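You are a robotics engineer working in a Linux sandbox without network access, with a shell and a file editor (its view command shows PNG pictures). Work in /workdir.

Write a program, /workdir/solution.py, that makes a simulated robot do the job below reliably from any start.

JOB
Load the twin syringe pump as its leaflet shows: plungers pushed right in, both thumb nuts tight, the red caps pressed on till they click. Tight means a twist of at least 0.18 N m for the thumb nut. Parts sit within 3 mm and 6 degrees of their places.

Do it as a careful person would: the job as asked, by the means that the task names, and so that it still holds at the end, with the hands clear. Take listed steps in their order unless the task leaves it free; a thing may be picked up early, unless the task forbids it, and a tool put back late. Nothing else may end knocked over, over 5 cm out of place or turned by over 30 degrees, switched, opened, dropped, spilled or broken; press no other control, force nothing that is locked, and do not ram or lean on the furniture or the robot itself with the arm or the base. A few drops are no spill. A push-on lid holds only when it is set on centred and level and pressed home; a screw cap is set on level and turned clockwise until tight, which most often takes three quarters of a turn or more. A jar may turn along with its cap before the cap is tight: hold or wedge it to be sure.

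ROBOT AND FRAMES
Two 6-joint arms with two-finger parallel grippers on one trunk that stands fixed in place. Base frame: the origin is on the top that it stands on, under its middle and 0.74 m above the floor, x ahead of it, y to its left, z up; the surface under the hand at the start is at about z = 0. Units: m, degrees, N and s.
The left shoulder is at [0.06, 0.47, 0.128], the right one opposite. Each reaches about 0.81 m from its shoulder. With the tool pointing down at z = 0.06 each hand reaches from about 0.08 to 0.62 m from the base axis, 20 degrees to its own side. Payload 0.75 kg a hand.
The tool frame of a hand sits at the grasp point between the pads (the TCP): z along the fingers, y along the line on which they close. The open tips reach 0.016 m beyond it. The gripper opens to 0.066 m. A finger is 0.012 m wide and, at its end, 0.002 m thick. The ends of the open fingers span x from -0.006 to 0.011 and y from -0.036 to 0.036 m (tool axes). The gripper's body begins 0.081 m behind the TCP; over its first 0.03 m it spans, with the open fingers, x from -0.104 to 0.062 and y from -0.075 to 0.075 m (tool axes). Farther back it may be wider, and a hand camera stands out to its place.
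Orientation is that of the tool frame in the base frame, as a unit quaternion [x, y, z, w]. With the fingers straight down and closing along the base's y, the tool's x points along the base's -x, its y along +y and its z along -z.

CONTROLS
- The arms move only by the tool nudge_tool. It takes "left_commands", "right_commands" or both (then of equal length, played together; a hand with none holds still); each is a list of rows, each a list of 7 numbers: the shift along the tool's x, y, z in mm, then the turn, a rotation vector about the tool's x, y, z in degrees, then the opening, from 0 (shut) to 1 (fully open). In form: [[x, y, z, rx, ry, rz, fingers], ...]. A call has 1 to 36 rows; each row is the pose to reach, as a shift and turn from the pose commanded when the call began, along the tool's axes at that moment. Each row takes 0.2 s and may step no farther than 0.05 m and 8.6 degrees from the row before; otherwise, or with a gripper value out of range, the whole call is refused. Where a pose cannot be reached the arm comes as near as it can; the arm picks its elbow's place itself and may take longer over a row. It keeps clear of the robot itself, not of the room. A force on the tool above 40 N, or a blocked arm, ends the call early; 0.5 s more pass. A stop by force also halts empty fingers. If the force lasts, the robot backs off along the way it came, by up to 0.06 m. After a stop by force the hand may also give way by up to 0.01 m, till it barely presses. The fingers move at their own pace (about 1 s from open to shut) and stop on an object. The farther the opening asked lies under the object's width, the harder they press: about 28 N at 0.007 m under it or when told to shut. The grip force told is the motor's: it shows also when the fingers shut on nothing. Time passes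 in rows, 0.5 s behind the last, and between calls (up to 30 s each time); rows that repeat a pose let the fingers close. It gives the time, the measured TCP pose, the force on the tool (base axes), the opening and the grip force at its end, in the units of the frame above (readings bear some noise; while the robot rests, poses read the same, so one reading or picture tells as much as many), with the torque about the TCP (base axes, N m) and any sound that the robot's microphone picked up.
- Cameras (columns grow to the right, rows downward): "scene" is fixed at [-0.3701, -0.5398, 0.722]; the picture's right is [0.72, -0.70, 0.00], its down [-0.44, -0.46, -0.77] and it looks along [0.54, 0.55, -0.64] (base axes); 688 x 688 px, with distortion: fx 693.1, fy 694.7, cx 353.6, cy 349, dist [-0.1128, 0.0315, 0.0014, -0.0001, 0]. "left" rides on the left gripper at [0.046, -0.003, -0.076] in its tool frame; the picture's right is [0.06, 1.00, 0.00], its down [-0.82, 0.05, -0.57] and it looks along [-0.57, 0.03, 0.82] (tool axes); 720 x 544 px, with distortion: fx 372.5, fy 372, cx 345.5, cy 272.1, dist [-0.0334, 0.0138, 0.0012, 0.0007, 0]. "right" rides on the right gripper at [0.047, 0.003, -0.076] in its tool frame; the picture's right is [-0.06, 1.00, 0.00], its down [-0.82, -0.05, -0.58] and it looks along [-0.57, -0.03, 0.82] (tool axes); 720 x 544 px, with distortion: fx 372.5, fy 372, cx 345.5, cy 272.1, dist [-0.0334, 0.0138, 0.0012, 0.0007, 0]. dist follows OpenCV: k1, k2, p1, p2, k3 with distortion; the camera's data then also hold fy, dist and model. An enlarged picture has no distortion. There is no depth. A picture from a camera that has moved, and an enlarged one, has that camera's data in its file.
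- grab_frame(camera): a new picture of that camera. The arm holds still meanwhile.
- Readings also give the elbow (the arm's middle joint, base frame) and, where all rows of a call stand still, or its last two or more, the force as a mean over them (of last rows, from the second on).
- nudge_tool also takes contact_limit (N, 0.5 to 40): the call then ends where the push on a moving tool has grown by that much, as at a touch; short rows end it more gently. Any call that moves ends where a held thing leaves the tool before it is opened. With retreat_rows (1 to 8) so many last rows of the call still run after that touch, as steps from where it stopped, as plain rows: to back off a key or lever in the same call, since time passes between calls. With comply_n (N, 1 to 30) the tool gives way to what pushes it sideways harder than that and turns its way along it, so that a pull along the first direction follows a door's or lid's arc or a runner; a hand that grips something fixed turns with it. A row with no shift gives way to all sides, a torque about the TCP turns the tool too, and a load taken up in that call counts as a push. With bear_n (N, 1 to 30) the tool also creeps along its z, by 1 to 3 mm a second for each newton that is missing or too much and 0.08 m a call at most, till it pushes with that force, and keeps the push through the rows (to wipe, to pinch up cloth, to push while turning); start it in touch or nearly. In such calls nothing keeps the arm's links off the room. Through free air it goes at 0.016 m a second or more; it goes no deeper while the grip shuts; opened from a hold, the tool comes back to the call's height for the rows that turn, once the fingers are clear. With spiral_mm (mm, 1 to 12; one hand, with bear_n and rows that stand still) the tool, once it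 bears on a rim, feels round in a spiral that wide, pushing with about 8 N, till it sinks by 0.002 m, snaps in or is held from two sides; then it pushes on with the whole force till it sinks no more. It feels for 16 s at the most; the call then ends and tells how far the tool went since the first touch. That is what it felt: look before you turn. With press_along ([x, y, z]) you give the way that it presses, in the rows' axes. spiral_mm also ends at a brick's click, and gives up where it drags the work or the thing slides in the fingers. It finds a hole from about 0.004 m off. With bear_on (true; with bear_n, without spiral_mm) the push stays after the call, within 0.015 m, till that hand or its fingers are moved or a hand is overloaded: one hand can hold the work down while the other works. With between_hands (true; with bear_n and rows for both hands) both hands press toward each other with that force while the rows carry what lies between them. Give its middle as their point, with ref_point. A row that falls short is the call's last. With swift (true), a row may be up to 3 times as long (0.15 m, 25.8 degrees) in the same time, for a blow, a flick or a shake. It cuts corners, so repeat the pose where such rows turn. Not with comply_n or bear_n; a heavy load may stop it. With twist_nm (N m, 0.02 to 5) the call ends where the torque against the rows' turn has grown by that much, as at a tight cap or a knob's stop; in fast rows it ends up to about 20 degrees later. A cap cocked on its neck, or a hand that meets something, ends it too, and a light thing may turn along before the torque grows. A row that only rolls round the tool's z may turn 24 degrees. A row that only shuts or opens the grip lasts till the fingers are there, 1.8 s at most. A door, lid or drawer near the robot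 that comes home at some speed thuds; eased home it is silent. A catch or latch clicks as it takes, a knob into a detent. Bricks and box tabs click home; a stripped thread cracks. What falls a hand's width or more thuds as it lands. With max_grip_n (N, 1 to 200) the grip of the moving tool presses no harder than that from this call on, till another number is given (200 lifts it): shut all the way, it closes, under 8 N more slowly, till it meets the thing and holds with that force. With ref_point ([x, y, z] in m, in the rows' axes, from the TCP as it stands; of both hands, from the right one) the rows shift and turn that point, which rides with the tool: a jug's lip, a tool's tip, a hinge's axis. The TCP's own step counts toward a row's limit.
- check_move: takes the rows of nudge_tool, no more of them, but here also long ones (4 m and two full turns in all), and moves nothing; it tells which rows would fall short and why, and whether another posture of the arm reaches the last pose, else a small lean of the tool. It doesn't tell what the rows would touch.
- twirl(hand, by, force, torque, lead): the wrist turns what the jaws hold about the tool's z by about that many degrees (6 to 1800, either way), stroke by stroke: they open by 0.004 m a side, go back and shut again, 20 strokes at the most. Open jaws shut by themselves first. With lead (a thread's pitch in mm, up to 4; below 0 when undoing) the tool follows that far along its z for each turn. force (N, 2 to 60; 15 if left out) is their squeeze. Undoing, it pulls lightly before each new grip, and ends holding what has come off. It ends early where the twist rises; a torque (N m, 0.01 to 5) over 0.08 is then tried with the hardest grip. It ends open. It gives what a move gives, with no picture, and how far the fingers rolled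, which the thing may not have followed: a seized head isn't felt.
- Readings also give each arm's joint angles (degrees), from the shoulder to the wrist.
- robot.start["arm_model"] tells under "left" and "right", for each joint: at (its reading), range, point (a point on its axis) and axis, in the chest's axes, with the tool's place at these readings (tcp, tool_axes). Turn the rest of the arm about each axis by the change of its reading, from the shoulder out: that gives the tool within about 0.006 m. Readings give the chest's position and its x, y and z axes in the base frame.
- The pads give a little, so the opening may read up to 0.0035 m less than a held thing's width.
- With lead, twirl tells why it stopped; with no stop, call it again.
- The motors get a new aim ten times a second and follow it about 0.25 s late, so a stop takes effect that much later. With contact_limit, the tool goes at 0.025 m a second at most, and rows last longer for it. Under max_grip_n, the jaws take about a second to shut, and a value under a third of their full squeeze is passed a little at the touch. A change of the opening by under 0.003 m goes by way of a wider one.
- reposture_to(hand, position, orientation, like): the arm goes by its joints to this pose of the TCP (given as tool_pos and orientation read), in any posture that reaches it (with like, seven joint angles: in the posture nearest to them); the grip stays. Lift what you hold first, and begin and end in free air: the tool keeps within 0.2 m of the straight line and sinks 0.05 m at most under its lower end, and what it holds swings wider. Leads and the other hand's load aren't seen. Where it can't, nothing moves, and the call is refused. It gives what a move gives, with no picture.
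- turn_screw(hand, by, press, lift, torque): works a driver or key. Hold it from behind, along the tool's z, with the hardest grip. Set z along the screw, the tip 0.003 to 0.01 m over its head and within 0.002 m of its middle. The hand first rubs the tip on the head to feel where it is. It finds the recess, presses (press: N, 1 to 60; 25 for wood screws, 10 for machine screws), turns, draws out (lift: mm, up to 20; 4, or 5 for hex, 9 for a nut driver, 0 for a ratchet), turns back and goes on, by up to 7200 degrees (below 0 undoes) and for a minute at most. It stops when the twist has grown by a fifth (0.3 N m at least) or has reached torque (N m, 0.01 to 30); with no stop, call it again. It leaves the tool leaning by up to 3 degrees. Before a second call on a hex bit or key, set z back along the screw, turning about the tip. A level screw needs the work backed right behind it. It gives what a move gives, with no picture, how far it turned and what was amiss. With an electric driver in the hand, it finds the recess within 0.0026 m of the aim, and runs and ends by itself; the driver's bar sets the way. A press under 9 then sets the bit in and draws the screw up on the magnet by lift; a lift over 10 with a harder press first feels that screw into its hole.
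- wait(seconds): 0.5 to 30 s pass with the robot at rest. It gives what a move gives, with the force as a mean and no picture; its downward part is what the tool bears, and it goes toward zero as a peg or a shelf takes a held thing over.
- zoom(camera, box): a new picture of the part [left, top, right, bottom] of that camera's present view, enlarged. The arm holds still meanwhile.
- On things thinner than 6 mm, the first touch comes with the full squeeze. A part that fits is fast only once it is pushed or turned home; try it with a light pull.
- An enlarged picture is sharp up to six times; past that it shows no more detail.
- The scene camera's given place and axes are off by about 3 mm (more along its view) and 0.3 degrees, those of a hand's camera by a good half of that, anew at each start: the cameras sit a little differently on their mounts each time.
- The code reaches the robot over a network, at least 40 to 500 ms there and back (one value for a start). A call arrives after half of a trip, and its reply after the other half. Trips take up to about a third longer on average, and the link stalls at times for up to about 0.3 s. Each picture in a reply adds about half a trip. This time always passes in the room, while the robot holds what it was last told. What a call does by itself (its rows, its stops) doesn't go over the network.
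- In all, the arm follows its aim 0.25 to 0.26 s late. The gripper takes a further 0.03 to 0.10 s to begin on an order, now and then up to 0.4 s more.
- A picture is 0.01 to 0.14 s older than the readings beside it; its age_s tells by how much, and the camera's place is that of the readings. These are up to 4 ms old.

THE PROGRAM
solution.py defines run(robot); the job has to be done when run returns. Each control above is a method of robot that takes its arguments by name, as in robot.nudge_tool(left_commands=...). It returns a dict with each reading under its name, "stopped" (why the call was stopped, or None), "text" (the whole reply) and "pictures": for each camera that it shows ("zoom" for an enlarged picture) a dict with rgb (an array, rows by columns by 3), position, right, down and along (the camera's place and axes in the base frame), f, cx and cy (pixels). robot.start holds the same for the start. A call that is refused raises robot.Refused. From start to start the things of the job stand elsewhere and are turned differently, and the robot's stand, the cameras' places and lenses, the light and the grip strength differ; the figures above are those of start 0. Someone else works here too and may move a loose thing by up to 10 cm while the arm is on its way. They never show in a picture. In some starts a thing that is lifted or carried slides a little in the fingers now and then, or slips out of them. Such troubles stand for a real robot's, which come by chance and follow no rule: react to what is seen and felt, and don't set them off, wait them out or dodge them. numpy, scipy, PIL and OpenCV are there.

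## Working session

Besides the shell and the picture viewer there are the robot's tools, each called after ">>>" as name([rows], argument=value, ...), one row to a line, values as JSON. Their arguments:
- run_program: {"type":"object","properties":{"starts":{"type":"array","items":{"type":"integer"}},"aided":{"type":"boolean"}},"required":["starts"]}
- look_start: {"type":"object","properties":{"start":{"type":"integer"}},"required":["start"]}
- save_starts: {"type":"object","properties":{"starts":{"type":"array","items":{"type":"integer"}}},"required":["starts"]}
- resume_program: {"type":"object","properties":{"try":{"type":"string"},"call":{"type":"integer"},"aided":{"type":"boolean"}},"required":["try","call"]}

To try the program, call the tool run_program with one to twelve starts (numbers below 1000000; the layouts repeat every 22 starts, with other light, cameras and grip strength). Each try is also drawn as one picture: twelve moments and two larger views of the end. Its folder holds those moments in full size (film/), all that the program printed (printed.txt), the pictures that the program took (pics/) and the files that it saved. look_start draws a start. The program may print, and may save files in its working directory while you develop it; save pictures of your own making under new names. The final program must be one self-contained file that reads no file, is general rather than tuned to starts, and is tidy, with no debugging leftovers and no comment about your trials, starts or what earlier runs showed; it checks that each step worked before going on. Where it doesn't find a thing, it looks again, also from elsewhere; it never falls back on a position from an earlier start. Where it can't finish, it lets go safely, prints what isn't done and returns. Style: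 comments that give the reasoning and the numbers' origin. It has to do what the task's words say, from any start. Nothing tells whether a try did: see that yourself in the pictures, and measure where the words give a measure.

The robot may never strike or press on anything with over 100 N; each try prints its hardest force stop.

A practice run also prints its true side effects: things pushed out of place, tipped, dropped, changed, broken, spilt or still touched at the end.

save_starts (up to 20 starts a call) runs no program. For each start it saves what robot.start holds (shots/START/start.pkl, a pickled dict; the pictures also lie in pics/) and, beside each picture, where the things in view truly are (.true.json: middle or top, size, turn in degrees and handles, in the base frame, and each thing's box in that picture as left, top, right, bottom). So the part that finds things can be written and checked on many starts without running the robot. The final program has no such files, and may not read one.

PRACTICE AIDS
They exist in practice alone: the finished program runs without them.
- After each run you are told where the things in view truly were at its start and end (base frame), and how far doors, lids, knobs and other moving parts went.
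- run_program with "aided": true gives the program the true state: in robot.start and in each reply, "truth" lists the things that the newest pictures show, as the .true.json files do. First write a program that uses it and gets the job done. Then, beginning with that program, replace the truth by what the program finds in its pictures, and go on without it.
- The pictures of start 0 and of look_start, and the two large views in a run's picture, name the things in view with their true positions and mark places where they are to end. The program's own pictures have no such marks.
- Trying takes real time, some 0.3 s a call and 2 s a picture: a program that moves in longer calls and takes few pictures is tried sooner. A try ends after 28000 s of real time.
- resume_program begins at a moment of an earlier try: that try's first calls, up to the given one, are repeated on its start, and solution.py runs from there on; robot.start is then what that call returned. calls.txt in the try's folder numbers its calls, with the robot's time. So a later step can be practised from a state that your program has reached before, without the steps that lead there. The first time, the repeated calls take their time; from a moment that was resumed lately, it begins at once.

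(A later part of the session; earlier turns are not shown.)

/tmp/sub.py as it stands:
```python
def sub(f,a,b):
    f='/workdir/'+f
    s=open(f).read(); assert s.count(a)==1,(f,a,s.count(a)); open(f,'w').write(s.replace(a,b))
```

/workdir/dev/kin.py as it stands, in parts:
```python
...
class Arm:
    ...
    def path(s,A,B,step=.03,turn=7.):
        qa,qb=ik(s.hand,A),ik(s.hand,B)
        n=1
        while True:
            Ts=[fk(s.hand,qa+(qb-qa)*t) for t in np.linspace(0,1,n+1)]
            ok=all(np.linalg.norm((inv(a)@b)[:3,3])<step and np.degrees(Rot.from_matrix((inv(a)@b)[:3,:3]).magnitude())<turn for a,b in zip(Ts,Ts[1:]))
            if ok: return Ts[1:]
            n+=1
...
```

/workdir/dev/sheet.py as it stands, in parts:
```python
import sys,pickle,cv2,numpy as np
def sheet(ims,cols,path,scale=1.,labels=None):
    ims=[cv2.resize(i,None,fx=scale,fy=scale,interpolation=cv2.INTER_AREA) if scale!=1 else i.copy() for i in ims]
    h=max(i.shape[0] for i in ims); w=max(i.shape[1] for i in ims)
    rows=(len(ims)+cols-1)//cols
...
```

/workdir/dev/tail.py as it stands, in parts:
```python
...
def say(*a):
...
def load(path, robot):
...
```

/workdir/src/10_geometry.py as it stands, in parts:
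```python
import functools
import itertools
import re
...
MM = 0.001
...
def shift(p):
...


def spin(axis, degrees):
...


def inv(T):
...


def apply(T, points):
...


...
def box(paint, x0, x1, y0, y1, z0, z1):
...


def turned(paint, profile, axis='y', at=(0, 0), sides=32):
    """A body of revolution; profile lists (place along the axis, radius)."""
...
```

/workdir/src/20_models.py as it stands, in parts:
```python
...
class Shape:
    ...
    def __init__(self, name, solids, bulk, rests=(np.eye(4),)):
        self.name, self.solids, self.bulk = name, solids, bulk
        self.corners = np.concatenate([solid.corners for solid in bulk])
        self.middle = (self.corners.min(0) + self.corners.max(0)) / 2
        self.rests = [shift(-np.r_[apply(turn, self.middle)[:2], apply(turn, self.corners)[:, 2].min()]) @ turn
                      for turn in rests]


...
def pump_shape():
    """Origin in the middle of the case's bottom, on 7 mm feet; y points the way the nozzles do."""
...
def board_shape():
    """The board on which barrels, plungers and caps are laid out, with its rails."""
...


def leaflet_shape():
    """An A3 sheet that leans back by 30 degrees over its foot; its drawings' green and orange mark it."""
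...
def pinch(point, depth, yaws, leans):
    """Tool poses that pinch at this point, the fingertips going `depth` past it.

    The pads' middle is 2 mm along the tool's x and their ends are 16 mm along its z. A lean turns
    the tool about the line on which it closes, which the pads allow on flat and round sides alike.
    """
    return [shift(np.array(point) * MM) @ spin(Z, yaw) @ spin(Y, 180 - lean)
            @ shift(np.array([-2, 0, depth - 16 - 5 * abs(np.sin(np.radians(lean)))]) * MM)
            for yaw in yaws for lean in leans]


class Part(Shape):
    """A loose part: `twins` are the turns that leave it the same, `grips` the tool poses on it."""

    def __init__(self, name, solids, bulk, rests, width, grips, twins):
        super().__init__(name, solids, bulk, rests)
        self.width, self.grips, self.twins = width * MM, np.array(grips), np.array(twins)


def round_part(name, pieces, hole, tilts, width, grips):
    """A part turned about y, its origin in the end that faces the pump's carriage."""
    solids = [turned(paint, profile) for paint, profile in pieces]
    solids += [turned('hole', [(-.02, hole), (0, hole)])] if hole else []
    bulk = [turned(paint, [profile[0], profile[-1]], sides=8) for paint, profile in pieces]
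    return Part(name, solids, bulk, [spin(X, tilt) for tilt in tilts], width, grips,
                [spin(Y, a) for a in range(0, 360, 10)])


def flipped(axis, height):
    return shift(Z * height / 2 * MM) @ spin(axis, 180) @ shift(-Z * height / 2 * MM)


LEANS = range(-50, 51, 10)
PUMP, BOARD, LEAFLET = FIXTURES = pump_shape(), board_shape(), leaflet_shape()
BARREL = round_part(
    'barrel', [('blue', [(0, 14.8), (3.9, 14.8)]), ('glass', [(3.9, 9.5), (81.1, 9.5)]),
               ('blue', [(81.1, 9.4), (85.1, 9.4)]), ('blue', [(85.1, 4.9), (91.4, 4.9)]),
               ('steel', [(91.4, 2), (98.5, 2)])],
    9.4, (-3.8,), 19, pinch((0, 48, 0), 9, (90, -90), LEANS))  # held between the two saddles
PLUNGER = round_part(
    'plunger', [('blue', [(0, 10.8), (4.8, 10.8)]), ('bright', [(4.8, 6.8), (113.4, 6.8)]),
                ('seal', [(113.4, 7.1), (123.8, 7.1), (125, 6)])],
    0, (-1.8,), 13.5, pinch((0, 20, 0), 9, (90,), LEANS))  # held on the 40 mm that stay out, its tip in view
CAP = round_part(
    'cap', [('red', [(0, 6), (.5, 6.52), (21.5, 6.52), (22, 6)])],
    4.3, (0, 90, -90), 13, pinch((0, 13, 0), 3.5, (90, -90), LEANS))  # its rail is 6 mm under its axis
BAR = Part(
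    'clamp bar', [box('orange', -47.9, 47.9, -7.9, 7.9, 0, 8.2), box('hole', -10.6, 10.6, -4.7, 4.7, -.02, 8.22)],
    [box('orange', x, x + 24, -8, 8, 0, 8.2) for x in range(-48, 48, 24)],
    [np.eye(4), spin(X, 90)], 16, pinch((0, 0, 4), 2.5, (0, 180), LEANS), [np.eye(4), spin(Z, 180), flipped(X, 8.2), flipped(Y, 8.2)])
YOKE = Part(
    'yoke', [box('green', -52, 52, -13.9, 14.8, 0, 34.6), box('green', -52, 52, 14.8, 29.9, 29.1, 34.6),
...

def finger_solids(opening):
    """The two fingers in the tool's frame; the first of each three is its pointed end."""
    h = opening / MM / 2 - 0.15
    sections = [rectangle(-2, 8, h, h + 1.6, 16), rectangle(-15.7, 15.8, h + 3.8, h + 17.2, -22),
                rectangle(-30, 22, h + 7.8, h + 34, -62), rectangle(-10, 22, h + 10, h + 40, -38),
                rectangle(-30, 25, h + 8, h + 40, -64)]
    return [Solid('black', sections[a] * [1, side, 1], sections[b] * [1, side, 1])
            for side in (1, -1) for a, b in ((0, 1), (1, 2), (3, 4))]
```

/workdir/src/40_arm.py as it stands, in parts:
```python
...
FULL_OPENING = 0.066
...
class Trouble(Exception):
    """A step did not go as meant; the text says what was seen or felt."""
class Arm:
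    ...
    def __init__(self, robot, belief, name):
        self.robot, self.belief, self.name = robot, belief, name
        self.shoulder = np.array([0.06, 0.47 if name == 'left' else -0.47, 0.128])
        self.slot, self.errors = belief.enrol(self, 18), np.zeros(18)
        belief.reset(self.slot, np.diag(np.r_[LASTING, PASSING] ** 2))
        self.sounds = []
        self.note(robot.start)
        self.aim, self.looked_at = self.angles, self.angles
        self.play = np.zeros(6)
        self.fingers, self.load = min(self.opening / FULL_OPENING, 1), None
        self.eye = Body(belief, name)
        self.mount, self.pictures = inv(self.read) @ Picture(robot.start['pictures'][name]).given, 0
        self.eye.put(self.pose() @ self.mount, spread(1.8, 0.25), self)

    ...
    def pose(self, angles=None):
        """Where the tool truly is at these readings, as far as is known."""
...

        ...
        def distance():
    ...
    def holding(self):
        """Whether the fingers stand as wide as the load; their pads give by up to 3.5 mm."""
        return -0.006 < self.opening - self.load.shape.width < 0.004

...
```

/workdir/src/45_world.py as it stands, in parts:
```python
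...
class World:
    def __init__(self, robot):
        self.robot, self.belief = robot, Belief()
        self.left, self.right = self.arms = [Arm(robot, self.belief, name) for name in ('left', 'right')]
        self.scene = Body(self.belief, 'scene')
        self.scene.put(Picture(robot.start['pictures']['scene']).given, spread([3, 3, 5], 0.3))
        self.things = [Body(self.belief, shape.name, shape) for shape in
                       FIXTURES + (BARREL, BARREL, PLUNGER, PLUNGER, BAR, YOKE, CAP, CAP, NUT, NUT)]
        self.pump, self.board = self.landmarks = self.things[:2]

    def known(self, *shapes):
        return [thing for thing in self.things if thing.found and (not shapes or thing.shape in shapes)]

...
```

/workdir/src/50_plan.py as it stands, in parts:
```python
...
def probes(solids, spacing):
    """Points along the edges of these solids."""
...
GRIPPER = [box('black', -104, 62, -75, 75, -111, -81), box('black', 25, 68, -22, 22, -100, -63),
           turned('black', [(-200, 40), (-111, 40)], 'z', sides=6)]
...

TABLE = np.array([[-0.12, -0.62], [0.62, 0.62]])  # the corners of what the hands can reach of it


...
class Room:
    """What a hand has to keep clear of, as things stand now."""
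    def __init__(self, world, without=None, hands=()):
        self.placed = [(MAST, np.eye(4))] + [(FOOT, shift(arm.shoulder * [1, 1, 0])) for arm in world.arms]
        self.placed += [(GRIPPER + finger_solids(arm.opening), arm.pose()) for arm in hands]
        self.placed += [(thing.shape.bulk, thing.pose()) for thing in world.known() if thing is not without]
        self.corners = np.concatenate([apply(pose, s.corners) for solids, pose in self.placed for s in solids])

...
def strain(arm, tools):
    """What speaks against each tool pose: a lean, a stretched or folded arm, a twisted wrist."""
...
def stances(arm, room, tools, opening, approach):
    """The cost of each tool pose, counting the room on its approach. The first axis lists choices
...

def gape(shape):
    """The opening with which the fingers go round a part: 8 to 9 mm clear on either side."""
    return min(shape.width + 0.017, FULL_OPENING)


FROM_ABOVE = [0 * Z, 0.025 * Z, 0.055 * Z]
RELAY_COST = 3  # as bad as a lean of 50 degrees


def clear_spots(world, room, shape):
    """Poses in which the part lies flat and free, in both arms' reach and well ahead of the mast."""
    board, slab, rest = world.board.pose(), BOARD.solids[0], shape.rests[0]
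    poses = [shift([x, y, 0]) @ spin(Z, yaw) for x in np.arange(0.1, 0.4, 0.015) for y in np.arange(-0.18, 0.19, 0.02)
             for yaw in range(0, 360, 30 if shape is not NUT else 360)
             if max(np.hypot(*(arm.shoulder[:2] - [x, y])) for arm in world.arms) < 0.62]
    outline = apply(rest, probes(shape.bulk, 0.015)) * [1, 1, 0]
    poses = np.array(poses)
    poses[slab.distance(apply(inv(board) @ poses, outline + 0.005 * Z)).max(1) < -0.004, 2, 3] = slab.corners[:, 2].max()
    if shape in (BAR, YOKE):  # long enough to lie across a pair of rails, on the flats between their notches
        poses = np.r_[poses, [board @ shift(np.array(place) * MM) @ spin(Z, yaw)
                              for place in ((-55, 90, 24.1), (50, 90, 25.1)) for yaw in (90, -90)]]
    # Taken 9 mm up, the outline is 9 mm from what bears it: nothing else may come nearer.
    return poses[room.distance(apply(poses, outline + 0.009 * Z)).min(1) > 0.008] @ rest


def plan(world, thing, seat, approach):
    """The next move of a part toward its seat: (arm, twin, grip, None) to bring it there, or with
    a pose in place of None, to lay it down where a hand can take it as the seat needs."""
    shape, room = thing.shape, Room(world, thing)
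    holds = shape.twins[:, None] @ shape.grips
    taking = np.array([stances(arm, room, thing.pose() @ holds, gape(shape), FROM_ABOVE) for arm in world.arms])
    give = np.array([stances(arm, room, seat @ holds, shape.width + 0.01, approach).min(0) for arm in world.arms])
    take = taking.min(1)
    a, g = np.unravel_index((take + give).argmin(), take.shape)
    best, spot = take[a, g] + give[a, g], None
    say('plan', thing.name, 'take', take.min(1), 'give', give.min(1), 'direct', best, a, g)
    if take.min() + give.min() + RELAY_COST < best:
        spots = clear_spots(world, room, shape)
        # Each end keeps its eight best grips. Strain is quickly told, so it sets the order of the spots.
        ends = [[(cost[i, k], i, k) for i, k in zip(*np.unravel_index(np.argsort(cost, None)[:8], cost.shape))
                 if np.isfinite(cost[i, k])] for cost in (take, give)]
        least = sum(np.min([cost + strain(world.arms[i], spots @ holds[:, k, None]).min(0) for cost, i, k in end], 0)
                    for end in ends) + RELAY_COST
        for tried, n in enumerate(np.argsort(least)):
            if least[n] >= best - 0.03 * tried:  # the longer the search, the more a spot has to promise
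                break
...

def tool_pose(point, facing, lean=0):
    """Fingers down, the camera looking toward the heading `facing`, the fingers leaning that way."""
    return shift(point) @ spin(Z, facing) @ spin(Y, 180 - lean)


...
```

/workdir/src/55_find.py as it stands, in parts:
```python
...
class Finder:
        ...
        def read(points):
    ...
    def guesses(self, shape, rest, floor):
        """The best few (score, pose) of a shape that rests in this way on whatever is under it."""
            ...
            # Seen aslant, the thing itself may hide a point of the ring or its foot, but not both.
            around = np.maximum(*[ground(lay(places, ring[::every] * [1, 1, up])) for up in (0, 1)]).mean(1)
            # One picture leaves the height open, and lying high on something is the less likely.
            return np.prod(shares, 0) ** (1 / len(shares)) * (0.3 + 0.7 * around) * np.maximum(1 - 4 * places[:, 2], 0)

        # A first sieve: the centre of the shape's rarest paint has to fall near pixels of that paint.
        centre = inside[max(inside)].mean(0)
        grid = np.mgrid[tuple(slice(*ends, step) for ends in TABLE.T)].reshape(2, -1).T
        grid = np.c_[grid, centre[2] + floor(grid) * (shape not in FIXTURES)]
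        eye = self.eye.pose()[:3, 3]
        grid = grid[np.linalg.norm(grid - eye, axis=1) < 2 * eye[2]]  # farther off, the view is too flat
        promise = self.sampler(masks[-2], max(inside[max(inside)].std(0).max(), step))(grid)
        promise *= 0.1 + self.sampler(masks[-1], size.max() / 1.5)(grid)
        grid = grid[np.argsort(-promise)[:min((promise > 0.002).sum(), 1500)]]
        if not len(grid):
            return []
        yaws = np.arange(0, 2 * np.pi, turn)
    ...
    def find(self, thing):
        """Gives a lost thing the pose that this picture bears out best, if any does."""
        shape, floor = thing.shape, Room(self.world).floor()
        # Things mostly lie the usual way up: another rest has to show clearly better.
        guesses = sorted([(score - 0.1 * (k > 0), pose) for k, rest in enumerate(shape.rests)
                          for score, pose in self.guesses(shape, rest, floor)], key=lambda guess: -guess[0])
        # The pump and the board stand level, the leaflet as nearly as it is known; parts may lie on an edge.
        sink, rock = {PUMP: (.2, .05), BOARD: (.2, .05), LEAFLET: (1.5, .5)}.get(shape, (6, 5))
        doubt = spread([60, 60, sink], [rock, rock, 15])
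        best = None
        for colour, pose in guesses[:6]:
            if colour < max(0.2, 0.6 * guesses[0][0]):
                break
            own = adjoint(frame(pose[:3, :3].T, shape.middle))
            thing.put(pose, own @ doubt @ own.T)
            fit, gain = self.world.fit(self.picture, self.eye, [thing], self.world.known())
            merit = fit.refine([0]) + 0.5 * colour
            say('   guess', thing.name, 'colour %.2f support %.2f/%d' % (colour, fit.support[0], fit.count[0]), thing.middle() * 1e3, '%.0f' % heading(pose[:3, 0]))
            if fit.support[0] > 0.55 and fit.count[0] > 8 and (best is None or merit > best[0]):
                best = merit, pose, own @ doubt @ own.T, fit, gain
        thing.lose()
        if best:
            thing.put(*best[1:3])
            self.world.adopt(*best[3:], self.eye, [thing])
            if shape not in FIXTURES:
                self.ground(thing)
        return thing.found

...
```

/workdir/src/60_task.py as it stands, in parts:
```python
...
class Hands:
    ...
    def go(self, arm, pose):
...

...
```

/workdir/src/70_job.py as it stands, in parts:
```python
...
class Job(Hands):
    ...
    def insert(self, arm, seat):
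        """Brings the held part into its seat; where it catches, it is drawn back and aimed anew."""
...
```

```bash
cd /workdir; for a in "3 112 128" "4 135 152" "5 176 190" "5 400 424"; do set -- $a; echo == $1; awk -F'[][]' -v a=$2 -v b=$3 '$2>=a && $2<=b' runs/034_start$1/log.txt | grep -v 'push left\|guess' | cut -c1-200 | tail -9; done; echo; grep -v guess runs/034_start6/log.txt | cut -c1-160 | sed -n '8,32p'
```

```text
== 3
[122] look right pump 0.96/22 board 0.86/32 clamp 0.98/131 cam [-0.4 -0.3 -0.1  0.   0.1  0. ] 0.2s
[122] plan clamp bar take [0.1 0.1] give [0.3 inf] direct 0.36349844381308694 0 16
[127] look left pump 0.98/24 board 0.64/23 clamp 0.01/117 | pump 0.98/24 board 0.68/19 cam [ 1.   0.2 -2.7  0.2  0.4 -0.3] 1.9s
[127] TROUBLE the picture does not show the clamp bar as expected
== 4
[135] look right pump 0.93/34 board 0.78/23 clamp 0.96/84 cam [ 0.2  0.6 -0.4 -0.1 -0.1  0. ] 0.2s
[146] look right pump 0.93/23 board 0.70/22 clamp 0.96/137 cam [-0.1 -0.7 -0.5 -0.  -0.   0. ] 0.1s
[146] plan clamp bar take [0.1 0.1] give [0.3 inf] direct 0.3235946537953841 0 5
[151] look left pump 0.96/22 board 0.70/16 clamp 0.01/121 | pump 0.96/22 board 0.70/16 cam [ 0.7  1.3 -2.7 -0.   0.4 -0.3] 1.9s
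[151] TROUBLE the picture does not show the clamp bar as expected
== 5
[183] look right pump 0.78/26 board 0.79/406 thumb 0.75/61 cam [-0.1 -0.2  0.  -0.1 -0.1  0.1] 0.1s
[183] plan thumb nut take [0.1 0.1] give [ 0. inf] direct 0.08045929927848229 0 0
[187] look left pump 0.00/0 board 0.79/386 thumb 0.75/57 | board 0.79/385 thumb 0.76/57 cam [-1.6  0.4 -0.1  0.   0.2 -0.2] 0.4s
[189] look left pump 0.00/0 board 0.80/392 thumb 0.01/70 | board 0.80/394 thumb 0.01/70 | board 0.80/397 cam [-0.4 -0.  -0.2  0.1  0.1  0. ] 1.7s
[189] TROUBLE the picture does not show the thumb nut as expected
== 5
[400] plan plunger take [1.8 0.5] give [2.1 4.4] direct 3.9860959220142074 0 4
[403] look left pump 0.51/23 board 0.85/253 plung 0.87/147 cam [ 1.4  0.  -0.1  0.1 -0.4  0.1] 1.0s
[406] look left pump 0.66/23 board 0.83/215 plung 0.88/173 cam [ 0.1 -0.4  0.1  0.  -0.  -0. ] 0.2s
[410] look left pump 0.72/21 board 0.83/180 plung 0.85/195 cam [ 0.2 -0.3  0.1 -0.1 -0.1 -0.1] 0.2s
[420] look left pump 0.63/19 board 0.86/148 plung 0.75/155 cam [ 0.5 -0.2 -0.3 -0.  -0.3  0.2] 0.2s
[420] held [21.6 -0.2  8.2] 0.0117 32.9
[422] look left pump 0.73/65 board 0.86/506 barre 0.83/5 plung 0.92/97 | pump 0.75/64 board 0.86/505 plung 0.92/97 cam [-0.9 -1.3 -0.2 -0.4  0.1  0.1] 0.6s
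[423] TROUBLE the picture does not show the plunger and the pump and the barrel as expected
[423] CRASH Traceback (most recent call last):

[24] look right barre 0.86/70 cam [-0.1  0.  -0.2  0.   0.   0. ] 0.2s
[24] look right barre 0.85/72 cam [-0.1  0.1 -0.1  0.   0.   0. ] 0.1s
[24] look right plung 0.88/62 cam [ 0.  -0.  -0.1  0.  -0.   0. ] 0.1s
[24] look right clamp 0.97/106 cam [-0.1  0.  -0.   0.   0.  -0. ] 0.1s
[27] look right pump 0.90/80 board 0.81/276 cam [-1.1 -1.3  0.6 -0.   0.1 -0. ] 0.2s
[27] look right plung 0.89/99 cam [-0.2 -0.1 -0.2 -0.  -0.   0. ] 0.1s
[27] look right thumb 0.68/34 cam [-0. -0. -0. -0. -0. -0.] 0.2s
[30] look right board 0.93/54 cam [-0.9 -0.8 -0.1  0.3 -0.3 -0.2] 0.1s
[30] look right yoke 0.91/199 cam [-0.   0.3 -0.8 -0.  -0.  -0. ] 0.1s
[33] look right pump 0.89/201 board 0.88/294 cam [ 0.7  0.3  0.3 -0.3  0.1 -0.1] 0.3s
[33] look right cap 0.97/26 cam [-0.1 -0.2 -0.2  0.   0.   0. ] 0.2s
[34] look right cap 0.92/104 cam [ 0.2 -0.6 -0.6  0.  -0.  -0. ] 0.0s
[34] groove 2.100000000000005 0.45714285714285713
[34] look right thumb 0.89/32 cam [ 0. -0. -0.  0. -0.  0.] 0.3s
[37] look right  cam [0. 0. 0. 0. 0. 0.] 0.0s
[37] look right cap 0.16/29 cam [0. 0. 0. 0. 0. 0.] 0.2s
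[40] look right  cam [0. 0. 0. 0. 0. 0.] 0.0s
[43] look right  cam [0. 0. 0. 0. 0. 0.] 0.0s
[43] look right cap 0.47/27 cam [0. 0. 0. 0. 0. 0.] 0.2s
[46] look right  cam [0. 0. 0. 0. 0. 0.] 0.0s
[48] look scene pump 0.87/202 board 0.60/210 cam [-0.  -0.1 -0.6 -0.   0.  -0. ] 0.6s
[51] look right  cam [0. 0. 0. 0. 0. 0.] 0.0s
[51] look right cap 0.27/30 cam [0. 0. 0. 0. 0. 0.] 0.1s
[54] look right  cam [0. 0. 0. 0. 0. 0.] 0.0s
[56] look scene pump 0.87/199 board 0.59/208 cam [-0.  -0.1 -0.3 -0.   0.   0. ] 0.6s
```

```bash
cd /workdir; cat > dev/m.py <<'E'
# m.py cols scale RUN:id RUN:id[r] ...
import sys,glob,cv2,pickle
sys.path.insert(0,'/workdir/dev')
from sheet import sheet
ims=[];ids=[]
for a in sys.argv[3:]:
    r,i=a.split(':'); d=sorted(glob.glob('/workdir/runs/'+r+'*'))[-1]; raw=i.endswith('r'); i=int(i.rstrip('r'))
    import os
    raw=raw or not os.path.exists(f'{d}/v/{i:04d}.jpg')
    ims.append((cv2.imdecode(pickle.load(open(f'{d}/v/{i:04d}.pkl','rb'))['jpg'],1) if raw else cv2.imread(f'{d}/v/{i:04d}.jpg'))[...,::-1]); ids.append(i)
sheet(ims,int(sys.argv[1]),'/tmp/a.png',float(sys.argv[2]),ids)
E
python dev/m.py 3 0.6 034_start3:122 034_start3:127 034_start4:151 034_start5:187 034_start5:189 034_start5:422 034_start6:33 034_start6:37 034_start6:43; grep 'guess cap' runs/034_start6/log.txt | head -20
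```

```text
[17]    guess cap colour 0.72 support 0.81/10 [ 136.3 -237.7   29.3] -158
[17]    guess cap colour 0.65 support 0.84/11 [ 136.1 -240.7   29.3] 20
[17]    guess cap colour 0.64 support 0.61/11 [ 398.8 -537.6    6. ] -17
[17]    guess cap colour 0.63 support 0.62/9 [ 395.1 -535.     6. ] -70
[17]    guess cap colour 0.63 support 0.43/11 [ 384.  -540.6   11. ] -159
[17]    guess cap colour 0.61 support 0.63/12 [ 396.1 -536.6    6. ] 96
[17]    guess cap colour 0.64 support 0.58/11 [ 399.7 -537.     6. ] -20
[17]    guess cap colour 0.62 support 0.48/11 [ 384.7 -540.6   11. ] -166
[17]    guess cap colour 0.62 support 0.62/9 [ 394.8 -535.7    6. ] -71
[17]    guess cap colour 0.60 support 0.59/11 [ 396. -537.    6.] 94
[17]    guess cap colour 0.60 support 0.52/12 [ 383.8 -540.5   11. ] -17
[17]    guess cap colour 0.60 support 0.62/9 [ 385.  -540.3   11. ] -163
[37]    guess cap colour 0.80 support 0.48/19 [ 472.9 -615.     6. ] 84
[37]    guess cap colour 0.77 support 0.45/20 [ 472.7 -612.9    6. ] -112
[37]    guess cap colour 0.67 support 0.30/21 [ 466.3 -609.     6. ] -88
[37]    guess cap colour 0.67 support 0.46/19 [ 475.3 -617.3    6. ] -73
[37]    guess cap colour 0.66 support 0.28/20 [ 467.1 -609.2    6. ] 104
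[37]    guess cap colour 0.66 support 0.49/18 [ 476.8 -616.8    6. ] 126
[40]    guess cap colour 0.77 support 0.57/16 [ 468.6 -610.6    6. ] 88
[40]    guess cap colour 0.73 support 0.60/15 [ 468.1 -609.6    6. ] -101
```

View /tmp/a.png

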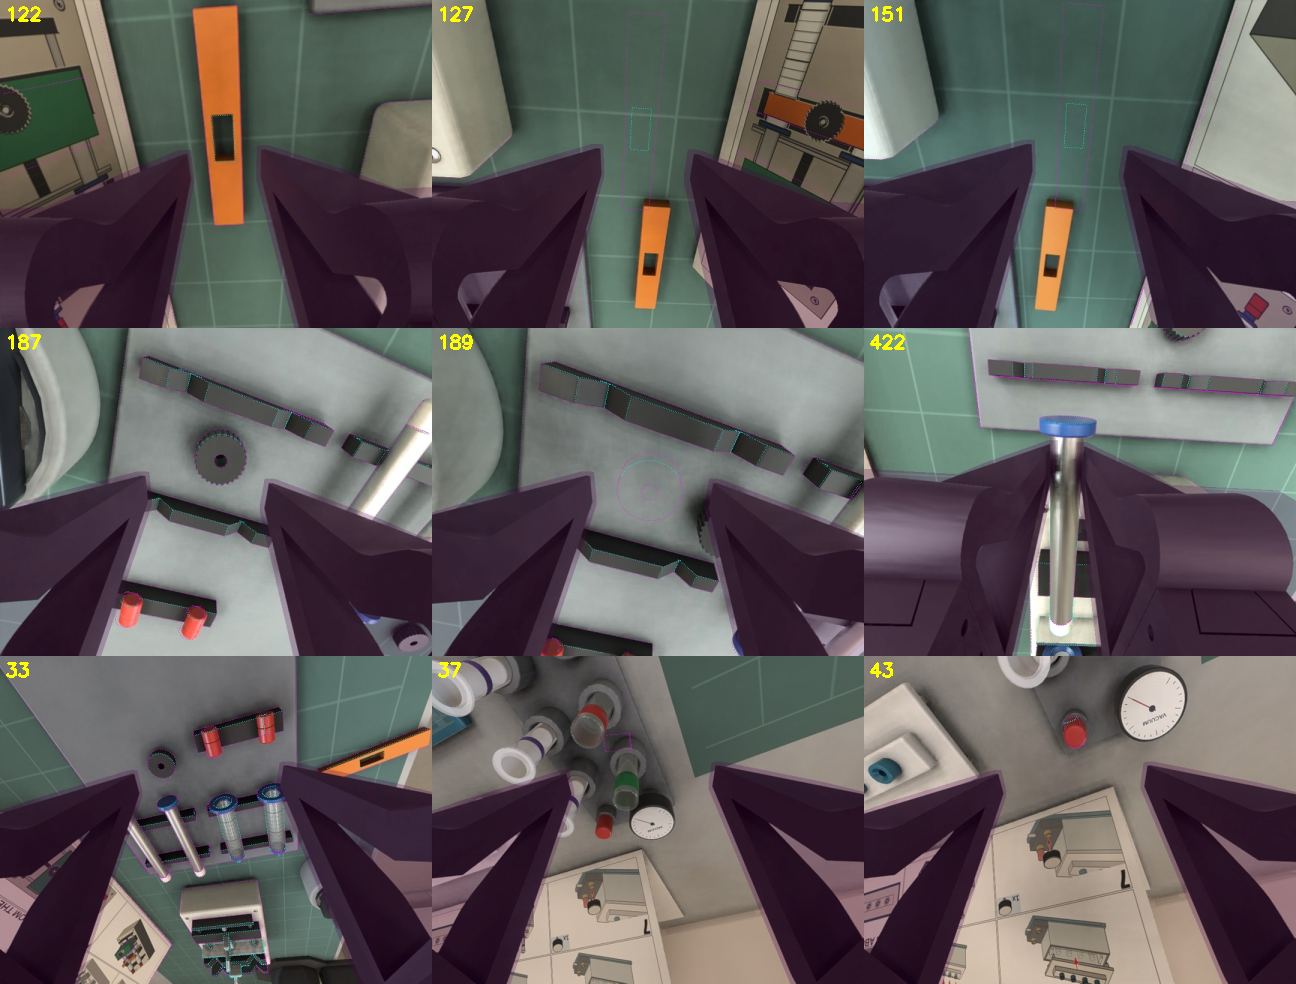

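```bash
cd /workdir; python - <<'E'
import json,glob,cv2,sys
sys.path.insert(0,'dev')
from sheet import sheet
seen={}
for s in range(11):
    fs=glob.glob(f'shots/{s}/pics/*.true.json')
    th={}
    for f in fs:
        d=json.load(open(f)); d=d if isinstance(d,list) else d.get('things',d)
        for t in d: th[(t['name'],tuple(t.get('centre',t.get('top'))))]=t
    p=[t for t in th.values() if t['name']=='syringe pump'][0]['centre']
    print(s,p)
    for t in th.values():
        if t['name'] not in ('syringe pump','syringe barrel','plunger','clamp bar','pusher yoke','tip cap','thumb nut'):
            c=t.get('centre',t.get('top')); seen.setdefault((t['name'],round(c[0]-p[0],2),round(c[1]-p[1],2),round(c[2],2),str(t.get('size'))),[]).append(s)
for k,v in sorted(seen.items()): print(k,v)
ims=[cv2.imread(glob.glob(f'shots/{s}/pics/*scene.png')[0])[...,::-1] for s in (6,5)]
sheet(ims,2,'/tmp/a.png',1,[6,5])
E
```

```text
0 [0.18, 0.12, 0.056]
1 [0.18, 0.12, 0.056]
2 [0.18, 0.12, 0.056]
3 [0.18, 0.12, 0.056]
4 [0.18, 0.12, 0.056]
5 [0.18, 0.22, 0.056]
6 [0.18, 0.12, 0.056]
7 [0.18, 0.12, 0.056]
8 [0.18, 0.12, 0.056]
9 [0.18, 0.12, 0.056]
10 [0.18, 0.12, 0.056]
('blue collection tube', 0.13, -0.67, 0.04, '[0.016, 0.016, 0.075]') [0, 1, 2, 3, 4, 5, 6, 7, 8, 9, 10]
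('extraction cartridge', 0.09, -0.72, 0.04, '[0.022, 0.022, 0.075]') [3, 6, 10]
('extraction cartridge', 0.13, -0.72, 0.04, '[0.022, 0.022, 0.075]') [3, 10]
('extraction cartridge', 0.17, -0.72, 0.04, '[0.022, 0.022, 0.075]') [4, 9]
('extraction cartridge', 0.22, -0.72, 0.04, '[0.022, 0.022, 0.075]') [0, 1, 4, 8]
('green collection tube', 0.22, -0.67, 0.04, '[0.016, 0.016, 0.075]') [0, 1, 4, 5, 7, 8, 9]
('parts board', -0.01, -0.34, 0.01, '[0.32, 0.22, 0.025]') [6]
('parts board', -0.01, -0.31, 0.01, '[0.32, 0.22, 0.025]') [5]
('parts board', 0.01, -0.32, 0.01, '[0.32, 0.22, 0.025]') [2]
('red collection tube', 0.17, -0.67, 0.04, '[0.016, 0.016, 0.075]') [0, 1, 2, 3, 4, 5, 6, 7, 8, 9, 10]
('syringe pump leaflet', 0.26, 0.04, 0.13, '[0.42, 0.193, 0.265]') [7]
('syringe pump leaflet', 0.29, -0.11, 0.13, '[0.42, 0.193, 0.265]') [5]
('vacuum gauge', 0.27, -0.67, 0.03, '[0.04, 0.04, 0.036]') [0, 1, 4, 7, 8, 9]
('yellow collection tube', 0.09, -0.67, 0.04, '[0.016, 0.016, 0.075]') [2, 3, 6, 10]
```

View /tmp/a.png

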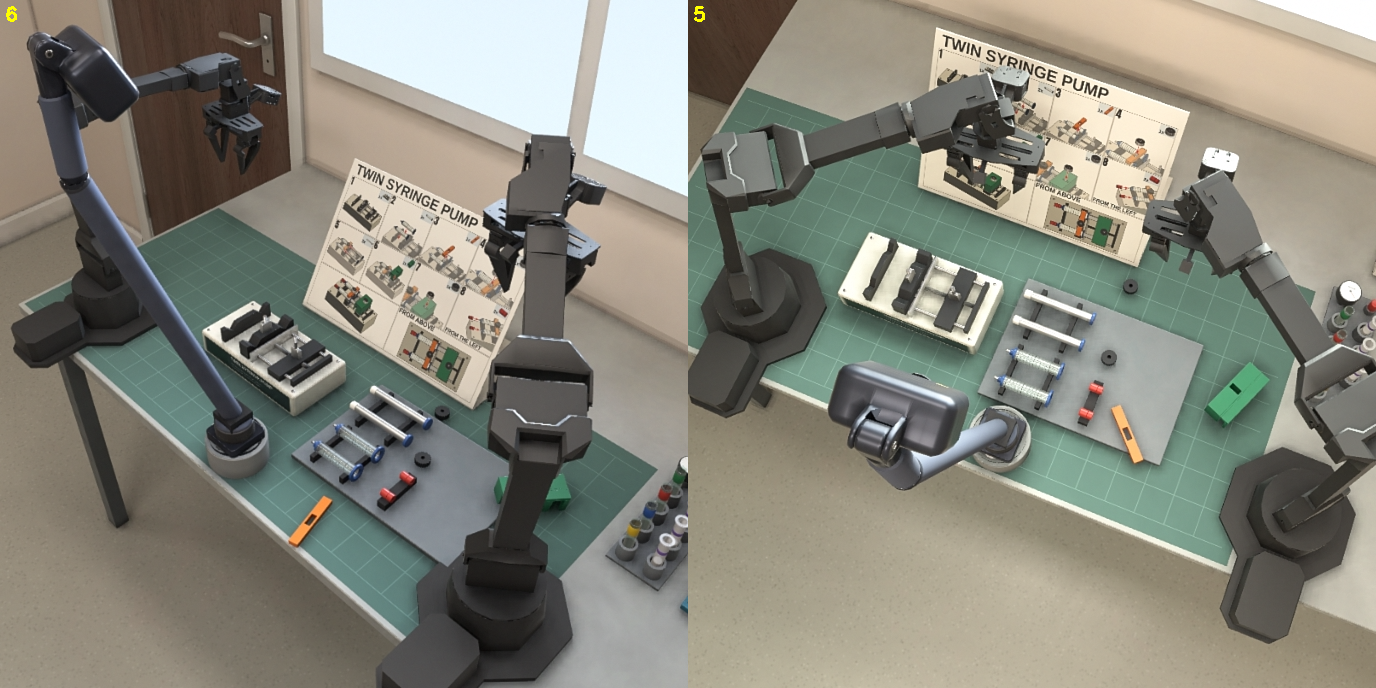

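```bash
cd /workdir; cp -r src /tmp/src_034; cat > /tmp/e.py <<'E'
import sys,re; sys.path.insert(0,'dev')
from sub import sub
s=open('src/20_models.py').read()
a=s.index('class Part(Shape):'); b=s.index('def finger_solids')
s=s[:a]+'''class Part(Shape):
    """A loose part. `twins` are the turns that leave it the same.

    `grips` lists (width, tool poses): the first of them can bring it to its seat, the others serve
    when it has fallen badly. It is laid down in its first rest or, where the hand cannot turn it
    that far, in one of `halfway`: from these it tips the right way, or is taken once more.
    """

    def __init__(self, name, solids, bulk, rests, twins, grips, halfway=()):
        super().__init__(name, solids, bulk, rests)
        self.twins, self.lays = np.array(twins), self.rests[:1] + [self.lying(turn) for turn in halfway]
        self.grips = np.concatenate([poses for _, poses in grips])
        self.widths = np.concatenate([np.full(len(poses), width * MM) for width, poses in grips])
        self.seating = len(grips[0][1])


def round_part(name, pieces, hole, tilts, width, grips):
    """A part turned about y, its origin in the end that faces the pump's carriage."""
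    solids = [turned(paint, profile) for paint, profile in pieces]
    solids += [turned('hole', [(-.02, hole), (0, hole)])] if hole else []
    bulk = [turned(paint, [profile[0], profile[-1]], sides=8) for paint, profile in pieces]
    return Part(name, solids, bulk, [spin(X, tilt) for tilt in tilts], [spin(Y, a) for a in range(0, 360, 10)],
                [(width, poses) for poses in grips])


def flipped(axis, height):
    return shift(Z * height / 2 * MM) @ spin(axis, 180) @ shift(-Z * height / 2 * MM)


LEANS, ALL_ROUND, ACROSS, ALONG = range(-50, 51, 10), range(-180, 180, 15), (90, -90), (0, 180)
PUMP, BOARD, LEAFLET = FIXTURES = pump_shape(), board_shape(), leaflet_shape()
BARREL = round_part(  # held between the two saddles
    'barrel', [('blue', [(0, 14.8), (3.9, 14.8)]), ('glass', [(3.9, 9.5), (81.1, 9.5)]),
               ('blue', [(81.1, 9.4), (85.1, 9.4)]), ('blue', [(85.1, 4.9), (91.4, 4.9)]),
               ('steel', [(91.4, 2), (98.5, 2)])],
    9.4, (-3.8,), 19, [pinch((0, y, 0), depth, ACROSS, LEANS) for y, depth in ((48, 9), (20, 5), (48, 3), (74, 4))])
PLUNGER = round_part(  # held on the 40 mm that stay out, its tip in the camera's view
    'plunger', [('blue', [(0, 10.8), (4.8, 10.8)]), ('bright', [(4.8, 6.8), (113.4, 6.8)]),
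                ('seal', [(113.4, 7.1), (123.8, 7.1), (125, 6)])],
    0, (-1.8,), 13.5, [pinch((0, 20, 0), 9, (90,), LEANS)] + [pinch((0, y, 0), 4, ACROSS, LEANS) for y in (20, 48, 76, 104)])
CAP = round_part(  # its rail is 6 mm under its axis
    'cap', [('red', [(0, 6), (.5, 6.52), (21.5, 6.52), (22, 6)])],
    4.3, (0, 90, -90), 13, [pinch((0, 13, 0), 3.5, ACROSS, LEANS)] + [pinch((0, y, 0), 2.5, ACROSS, ALL_ROUND[6:19]) for y in (6, 16)])
BAR = Part(
    'clamp bar', [box('orange', -47.9, 47.9, -7.9, 7.9, 0, 8.2), box('hole', -10.6, 10.6, -4.7, 4.7, -.02, 8.22)],
    [box('orange', x, x + 24, -8, 8, 0, 8.2) for x in range(-48, 48, 24)],
    [np.eye(4), spin(X, 90)], [np.eye(4), spin(Z, 180), flipped(X, 8.2), flipped(Y, 8.2)],
    [(16, pinch((x, 0, 4), 2.5, ALONG, LEANS)) for x in (0, 22, 41)]
    + [(8.2, spin(X, 90) @ pinch((x, 4.1, 0), 1, ALONG, LEANS)) for x in (18, 41)],
    [spin(X, 50), spin(X, -50)])  # it falls flat from up to 63 degrees
YOKE = Part(
    'yoke', [box('green', -52, 52, -13.9, 14.8, 0, 34.6), box('green', -52, 52, 14.8, 29.9, 29.1, 34.6),
             box('black', -4.7, 4.7, -9.7, 9.7, -.02, 34.62)]
    + [box('green', *x, 24.6, 29.9, 0, 29.1) for x in ((-52, -43.4), (-24.7, 24.7), (43.4, 52))],
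    [box('green', x, x + 26, -14, 30, 0, 34.6) for x in range(-52, 52, 26)],
    [np.eye(4), spin(X, 180), spin(X, 90), spin(X, -90), spin(Y, 90), spin(Y, -90)], [np.eye(4)],
    [(44, pinch((0, 8, 19), 4, ALONG, LEANS))] + [(44, pinch((x, 8, 17), 4, ALONG, ALL_ROUND)) for x in (-45, -18, 18, 45)]
    + [(34.6, spin(X, 90) @ pinch((x, 17.3, -4), 4, ALONG, ALL_ROUND)) for x in (-30, 30)],
    [spin(Y, 90), spin(Y, -90)])  # standing on an end, it can be taken across either pair of sides
NUT = Part(  # held on the wrist's axis
    'thumb nut', [turned('knurled', [(4, 12.7), (14, 12.7)], 'z'), turned('black', [(3.98, 3.3), (14.02, 3.3)], 'z', sides=16)],
    [turned('dark', [(0, 13), (14, 13)], 'z', sides=8)],
    [np.eye(4), spin(X, 90), spin(X, 180)], [spin(Z, a) for a in range(0, 360, 15)],
    [(26, pinch((0, 0, 7), 4, (0,), (0,)) @ shift(2 * MM * X)), (26, pinch((0, 0, 9), 3, (0,), ALL_ROUND))],
    [spin(X, 45), spin(X, 85)])  # it falls flat from up to 70 degrees


'''+s[b:]
s=s.replace('''        self.rests = [shift(-np.r_[apply(turn, self.middle)[:2], apply(turn, self.corners)[:, 2].min()]) @ turn
                      for turn in rests]
''','''        self.rests = [self.lying(turn) for turn in rests]

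    def lying(self, turn):
        return shift(-np.r_[apply(turn, self.middle)[:2], apply(turn, self.corners)[:, 2].min()]) @ turn
''')
s=s.replace('''    return [shift(np.array(point) * MM) @ spin(Z, yaw) @ spin(Y, 180 - lean)
            @ shift(np.array([-2, 0, depth - 16 - 5 * abs(np.sin(np.radians(lean)))]) * MM)
            for yaw in yaws for lean in leans]''','''    return np.array([shift(np.array(point) * MM) @ spin(Z, yaw) @ spin(Y, 180 - lean)
                     @ shift(np.array([-2, 0, depth - 16 - 5 * abs(np.sin(np.radians(lean)))]) * MM)
                     for yaw in yaws for lean in leans])''')
open('src/20_models.py','w').write(s)

s=open('src/50_plan.py').read()
a=s.index('def gape(shape):'); b=s.index('def tool_pose')
s=s[:a]+'''FROM_ABOVE = [0 * Z, 0.025 * Z, 0.055 * Z]
RELAY_COST = 3  # as bad as a lean of 50 degrees
# How much wider than a part the fingers stand: to take it, to take it in a tight place, to let it go.
WIDE, TIGHT, LOOSE = 17 * MM, 6 * MM, 10 * MM

Hold = collections.namedtuple('Hold', 'cost arm grip twin opening')


def holds(world, room, shape, pose, count, gape, approach):
    """For each hand and each of a part's first `count` grips, the best way to hold it at this pose."""
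    found = []
    for arm, width in itertools.product(world.arms, np.unique(shape.widths[:count])):
        grips = np.flatnonzero(shape.widths[:count] == width)
        costs = stances(arm, room, pose @ shape.twins[:, None] @ shape.grips[grips], width + gape, approach)
        found += [Hold(cost.min(), arm, grip, shape.twins[cost.argmin()], width + gape)
                  for grip, cost in zip(grips, costs.T) if np.isfinite(cost.min())]
    return found


def clear_spots(world, room, shape, lay):
    """Poses in which a part lies free, in both arms' reach and well ahead of the mast."""
    board, slab, usual = world.board.pose(), BOARD.solids[0], lay is shape.lays[0]
    poses = np.array([shift([x, y, 0]) @ spin(Z, yaw) for x in np.arange(0.1, 0.4, 0.015) for y in np.arange(-0.18, 0.19, 0.02)
                      for yaw in range(0, 360, 360 if shape is NUT and usual else 30)
                      if max(np.hypot(*(arm.shoulder[:2] - [x, y])) for arm in world.arms) < 0.62])
    outline = apply(lay, probes(shape.bulk, 0.015)) * [1, 1, 0]
    poses[slab.distance(apply(inv(board) @ poses, outline + 0.005 * Z)).max(1) < -0.004, 2, 3] = slab.corners[:, 2].max()
    if shape in (BAR, YOKE) and usual:  # long enough to lie across a pair of rails, between their notches
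        poses = np.r_[poses, [board @ shift(np.array(place) * MM) @ spin(Z, yaw)
                              for place in ((-55, 90, 24.1), (50, 90, 25.1)) for yaw in (90, -90)]]
    # Taken 9 mm up, the outline is 9 mm from what bears it: nothing else may come nearer.
    return poses[room.distance(apply(poses, outline + 0.009 * Z)).min(1) > 0.008] @ lay


def relay(world, room, shape, lay, ends, best):
    """The spot at which a hold of each of `ends` is easiest, if that costs less than `best`;
    gives the cost, the spot and the hold of the first end."""
    def most_upright(hold):
        tools = shape.twins @ shape.grips[hold.grip]
        lean = np.degrees(np.arccos(np.clip(-(lay @ tools)[:, 2, 2], -1, 1)))
        return hold.cost + (lean.min() / 30) ** 2, hold, tools[lean < lean.min() + 0.5]
    spots, result = clear_spots(world, room, shape, lay), (best, None, None)
    # Each end keeps its eight best grips. Strain is quickly told, so it sets the order of the spots.
    ends = [sorted(map(most_upright, end), key=lambda choice: choice[0])[:8] for end in ends]
    least = sum(np.min([hold.cost + strain(hold.arm, spots @ tools[:, None]).min(0) for _, hold, tools in end], 0)
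                for end in ends) + RELAY_COST
    for tried, n in enumerate(np.argsort(least)[:150]):
        if least[n] >= result[0] - 0.03 * tried:  # the longer the search, the more a spot has to promise
            break
        costs = [[hold.cost + stances(hold.arm, room, spots[n] @ tools, shape.widths[hold.grip] + WIDE, FROM_ABOVE[::2]).min()
                  for _, hold, tools in end] for end in ends]
        cost = sum(map(min, costs)) + RELAY_COST
        if cost < result[0]:
            result = cost, spots[n], ends[0][np.argmin(costs[0])][1]
    return result


def plan(world, part, seat, approach, movable):
    """The next move of a part toward its seat: a hold and None to bring it there, or a hold and a
    spot to lay it down where a hand can take it as the seat needs. None and None if no hand fits."""
    shape, room = part.shape, Room(world, part)
    gives = holds(world, room, shape, seat, shape.seating, LOOSE, approach)
    if not gives:
        raise Trouble(f'no hand can get at the place of the {part.name}')
    for count, gape, lays in ((shape.seating, WIDE, shape.lays[:1]), (len(shape.grips), TIGHT, shape.lays)):
        takes = holds(world, room, shape, part.pose(), count, gape, FROM_ABOVE)
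        best = min([(take.cost + give.cost, None, take) for take in takes for give in gives if take[1:3] == give[1:3]],
                   key=lambda choice: choice[0], default=(np.inf, None, None))
        for lay in lays if takes and movable else ():
            if min(take.cost for take in takes) + min(give.cost for give in gives) + RELAY_COST < best[0]:
                ends = [takes, gives] if lay is lays[0] else [takes]
                best = min(best, relay(world, room, shape, lay, ends, best[0]), key=lambda choice: choice[0])
            if best[2]:
                say('plan', part.name, 'cost %.1f' % best[0], best[2].arm.name, 'grip', best[2].grip, 'gape', gape, 'lay', [k for k, l in enumerate(lays) if l is lay], best[1] is not None and best[1][:3, 3] * 1e3)
                break
        if best[2]:
            return best[2], best[1]
    return None, None


def set_aside(world, arm, wanted):
    """A pose in which a hand can lay its part down just as it holds it: as wanted, or near there."""
    part, room = arm.load, Room(world, arm.load)
    for spots in itertools.chain([wanted[None]], (clear_spots(world, room, part.shape, lay) for lay in part.shape.lays)):
        spots = (spots[:, None] @ part.shape.twins).reshape(-1, 4, 4)
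        cost = stances(arm, room, spots @ inv(part.local), arm.width + TIGHT, FROM_ABOVE)
        if np.isfinite(cost).any():
            return spots[(cost + np.linalg.norm(spots[:, :3, 3] - wanted[:3, 3], axis=1) / 0.2).argmin()]
    raise Trouble(f'there is nowhere to lay the {part.name} down')


'''+s[b:]
s=s.replace('''
TABLE = np.array(''','''# The bench beyond the mat's right end belongs to another job, whose things stand up to 90 mm high.
NEIGHBOUR = [box('dark', 220, 600, -400, -15, 0, 90)]

TABLE = np.array(''')
s=s.replace('''        self.placed += [(GRIPPER''','''        self.placed += [(NEIGHBOUR, shift(world.mat_end * Y))]
        self.placed += [(GRIPPER''')
open('src/50_plan.py','w').write(s)
sub('src/10_geometry.py','import functools\n','import collections\nimport functools\n')
sub('src/45_world.py','''        self.pump, self.board = self.landmarks = self.things[:2]
''','''        self.pump, self.board = self.landmarks = self.things[:2]
        self.mat_end = -1.0  # its y, once the pump is found
        self.decoys = []  # places at which a closer look did not bear a find out
''')
sub('src/55_find.py','''        grid = np.c_[grid, centre''','''        grid = grid[grid[:, 1] > self.world.mat_end]
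        grid = np.c_[grid, centre''')
sub('src/55_find.py','''self.guesses(shape, rest, floor)], key=lambda guess: -guess[0])''','''self.guesses(shape, rest, floor)
                          if all(np.linalg.norm(apply(pose, shape.middle) - decoy) > 0.015 for decoy in self.world.decoys)],
                         key=lambda guess: -guess[0])''')
sub('src/40_arm.py','''        self.fingers, self.load = min(self.opening / FULL_OPENING, 1), None
''','''        self.fingers = min(self.opening / FULL_OPENING, 1)
        self.load = self.width = self.source = None  # the part held, its width there, and where it lay
''')
sub('src/40_arm.py','self.opening - self.load.shape.width <','self.opening - self.width <')
E
python /tmp/e.py; grep -n 'shape.width\|gape(' src/*.py
```

```text
src/50_plan.py:129:    for arm, width in itertools.product(world.arms, np.unique(shape.widths[:count])):
src/50_plan.py:130:        grips = np.flatnonzero(shape.widths[:count] == width)
src/50_plan.py:167:        costs = [[hold.cost + stances(hold.arm, room, spots[n] @ tools, shape.widths[hold.grip] + WIDE, FROM_ABOVE[::2]).min()
src/60_task.py:136:        arm.grip(gape(part.shape))
src/60_task.py:157:        cost = stances(arm, Room(self.world, part), tools, part.shape.width + 0.004, approach)
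src/60_task.py:165:        arm.grip(part.shape.width + 0.01)
src/70_job.py:130:            arm.grip(nut.shape.width + 0.01)
```

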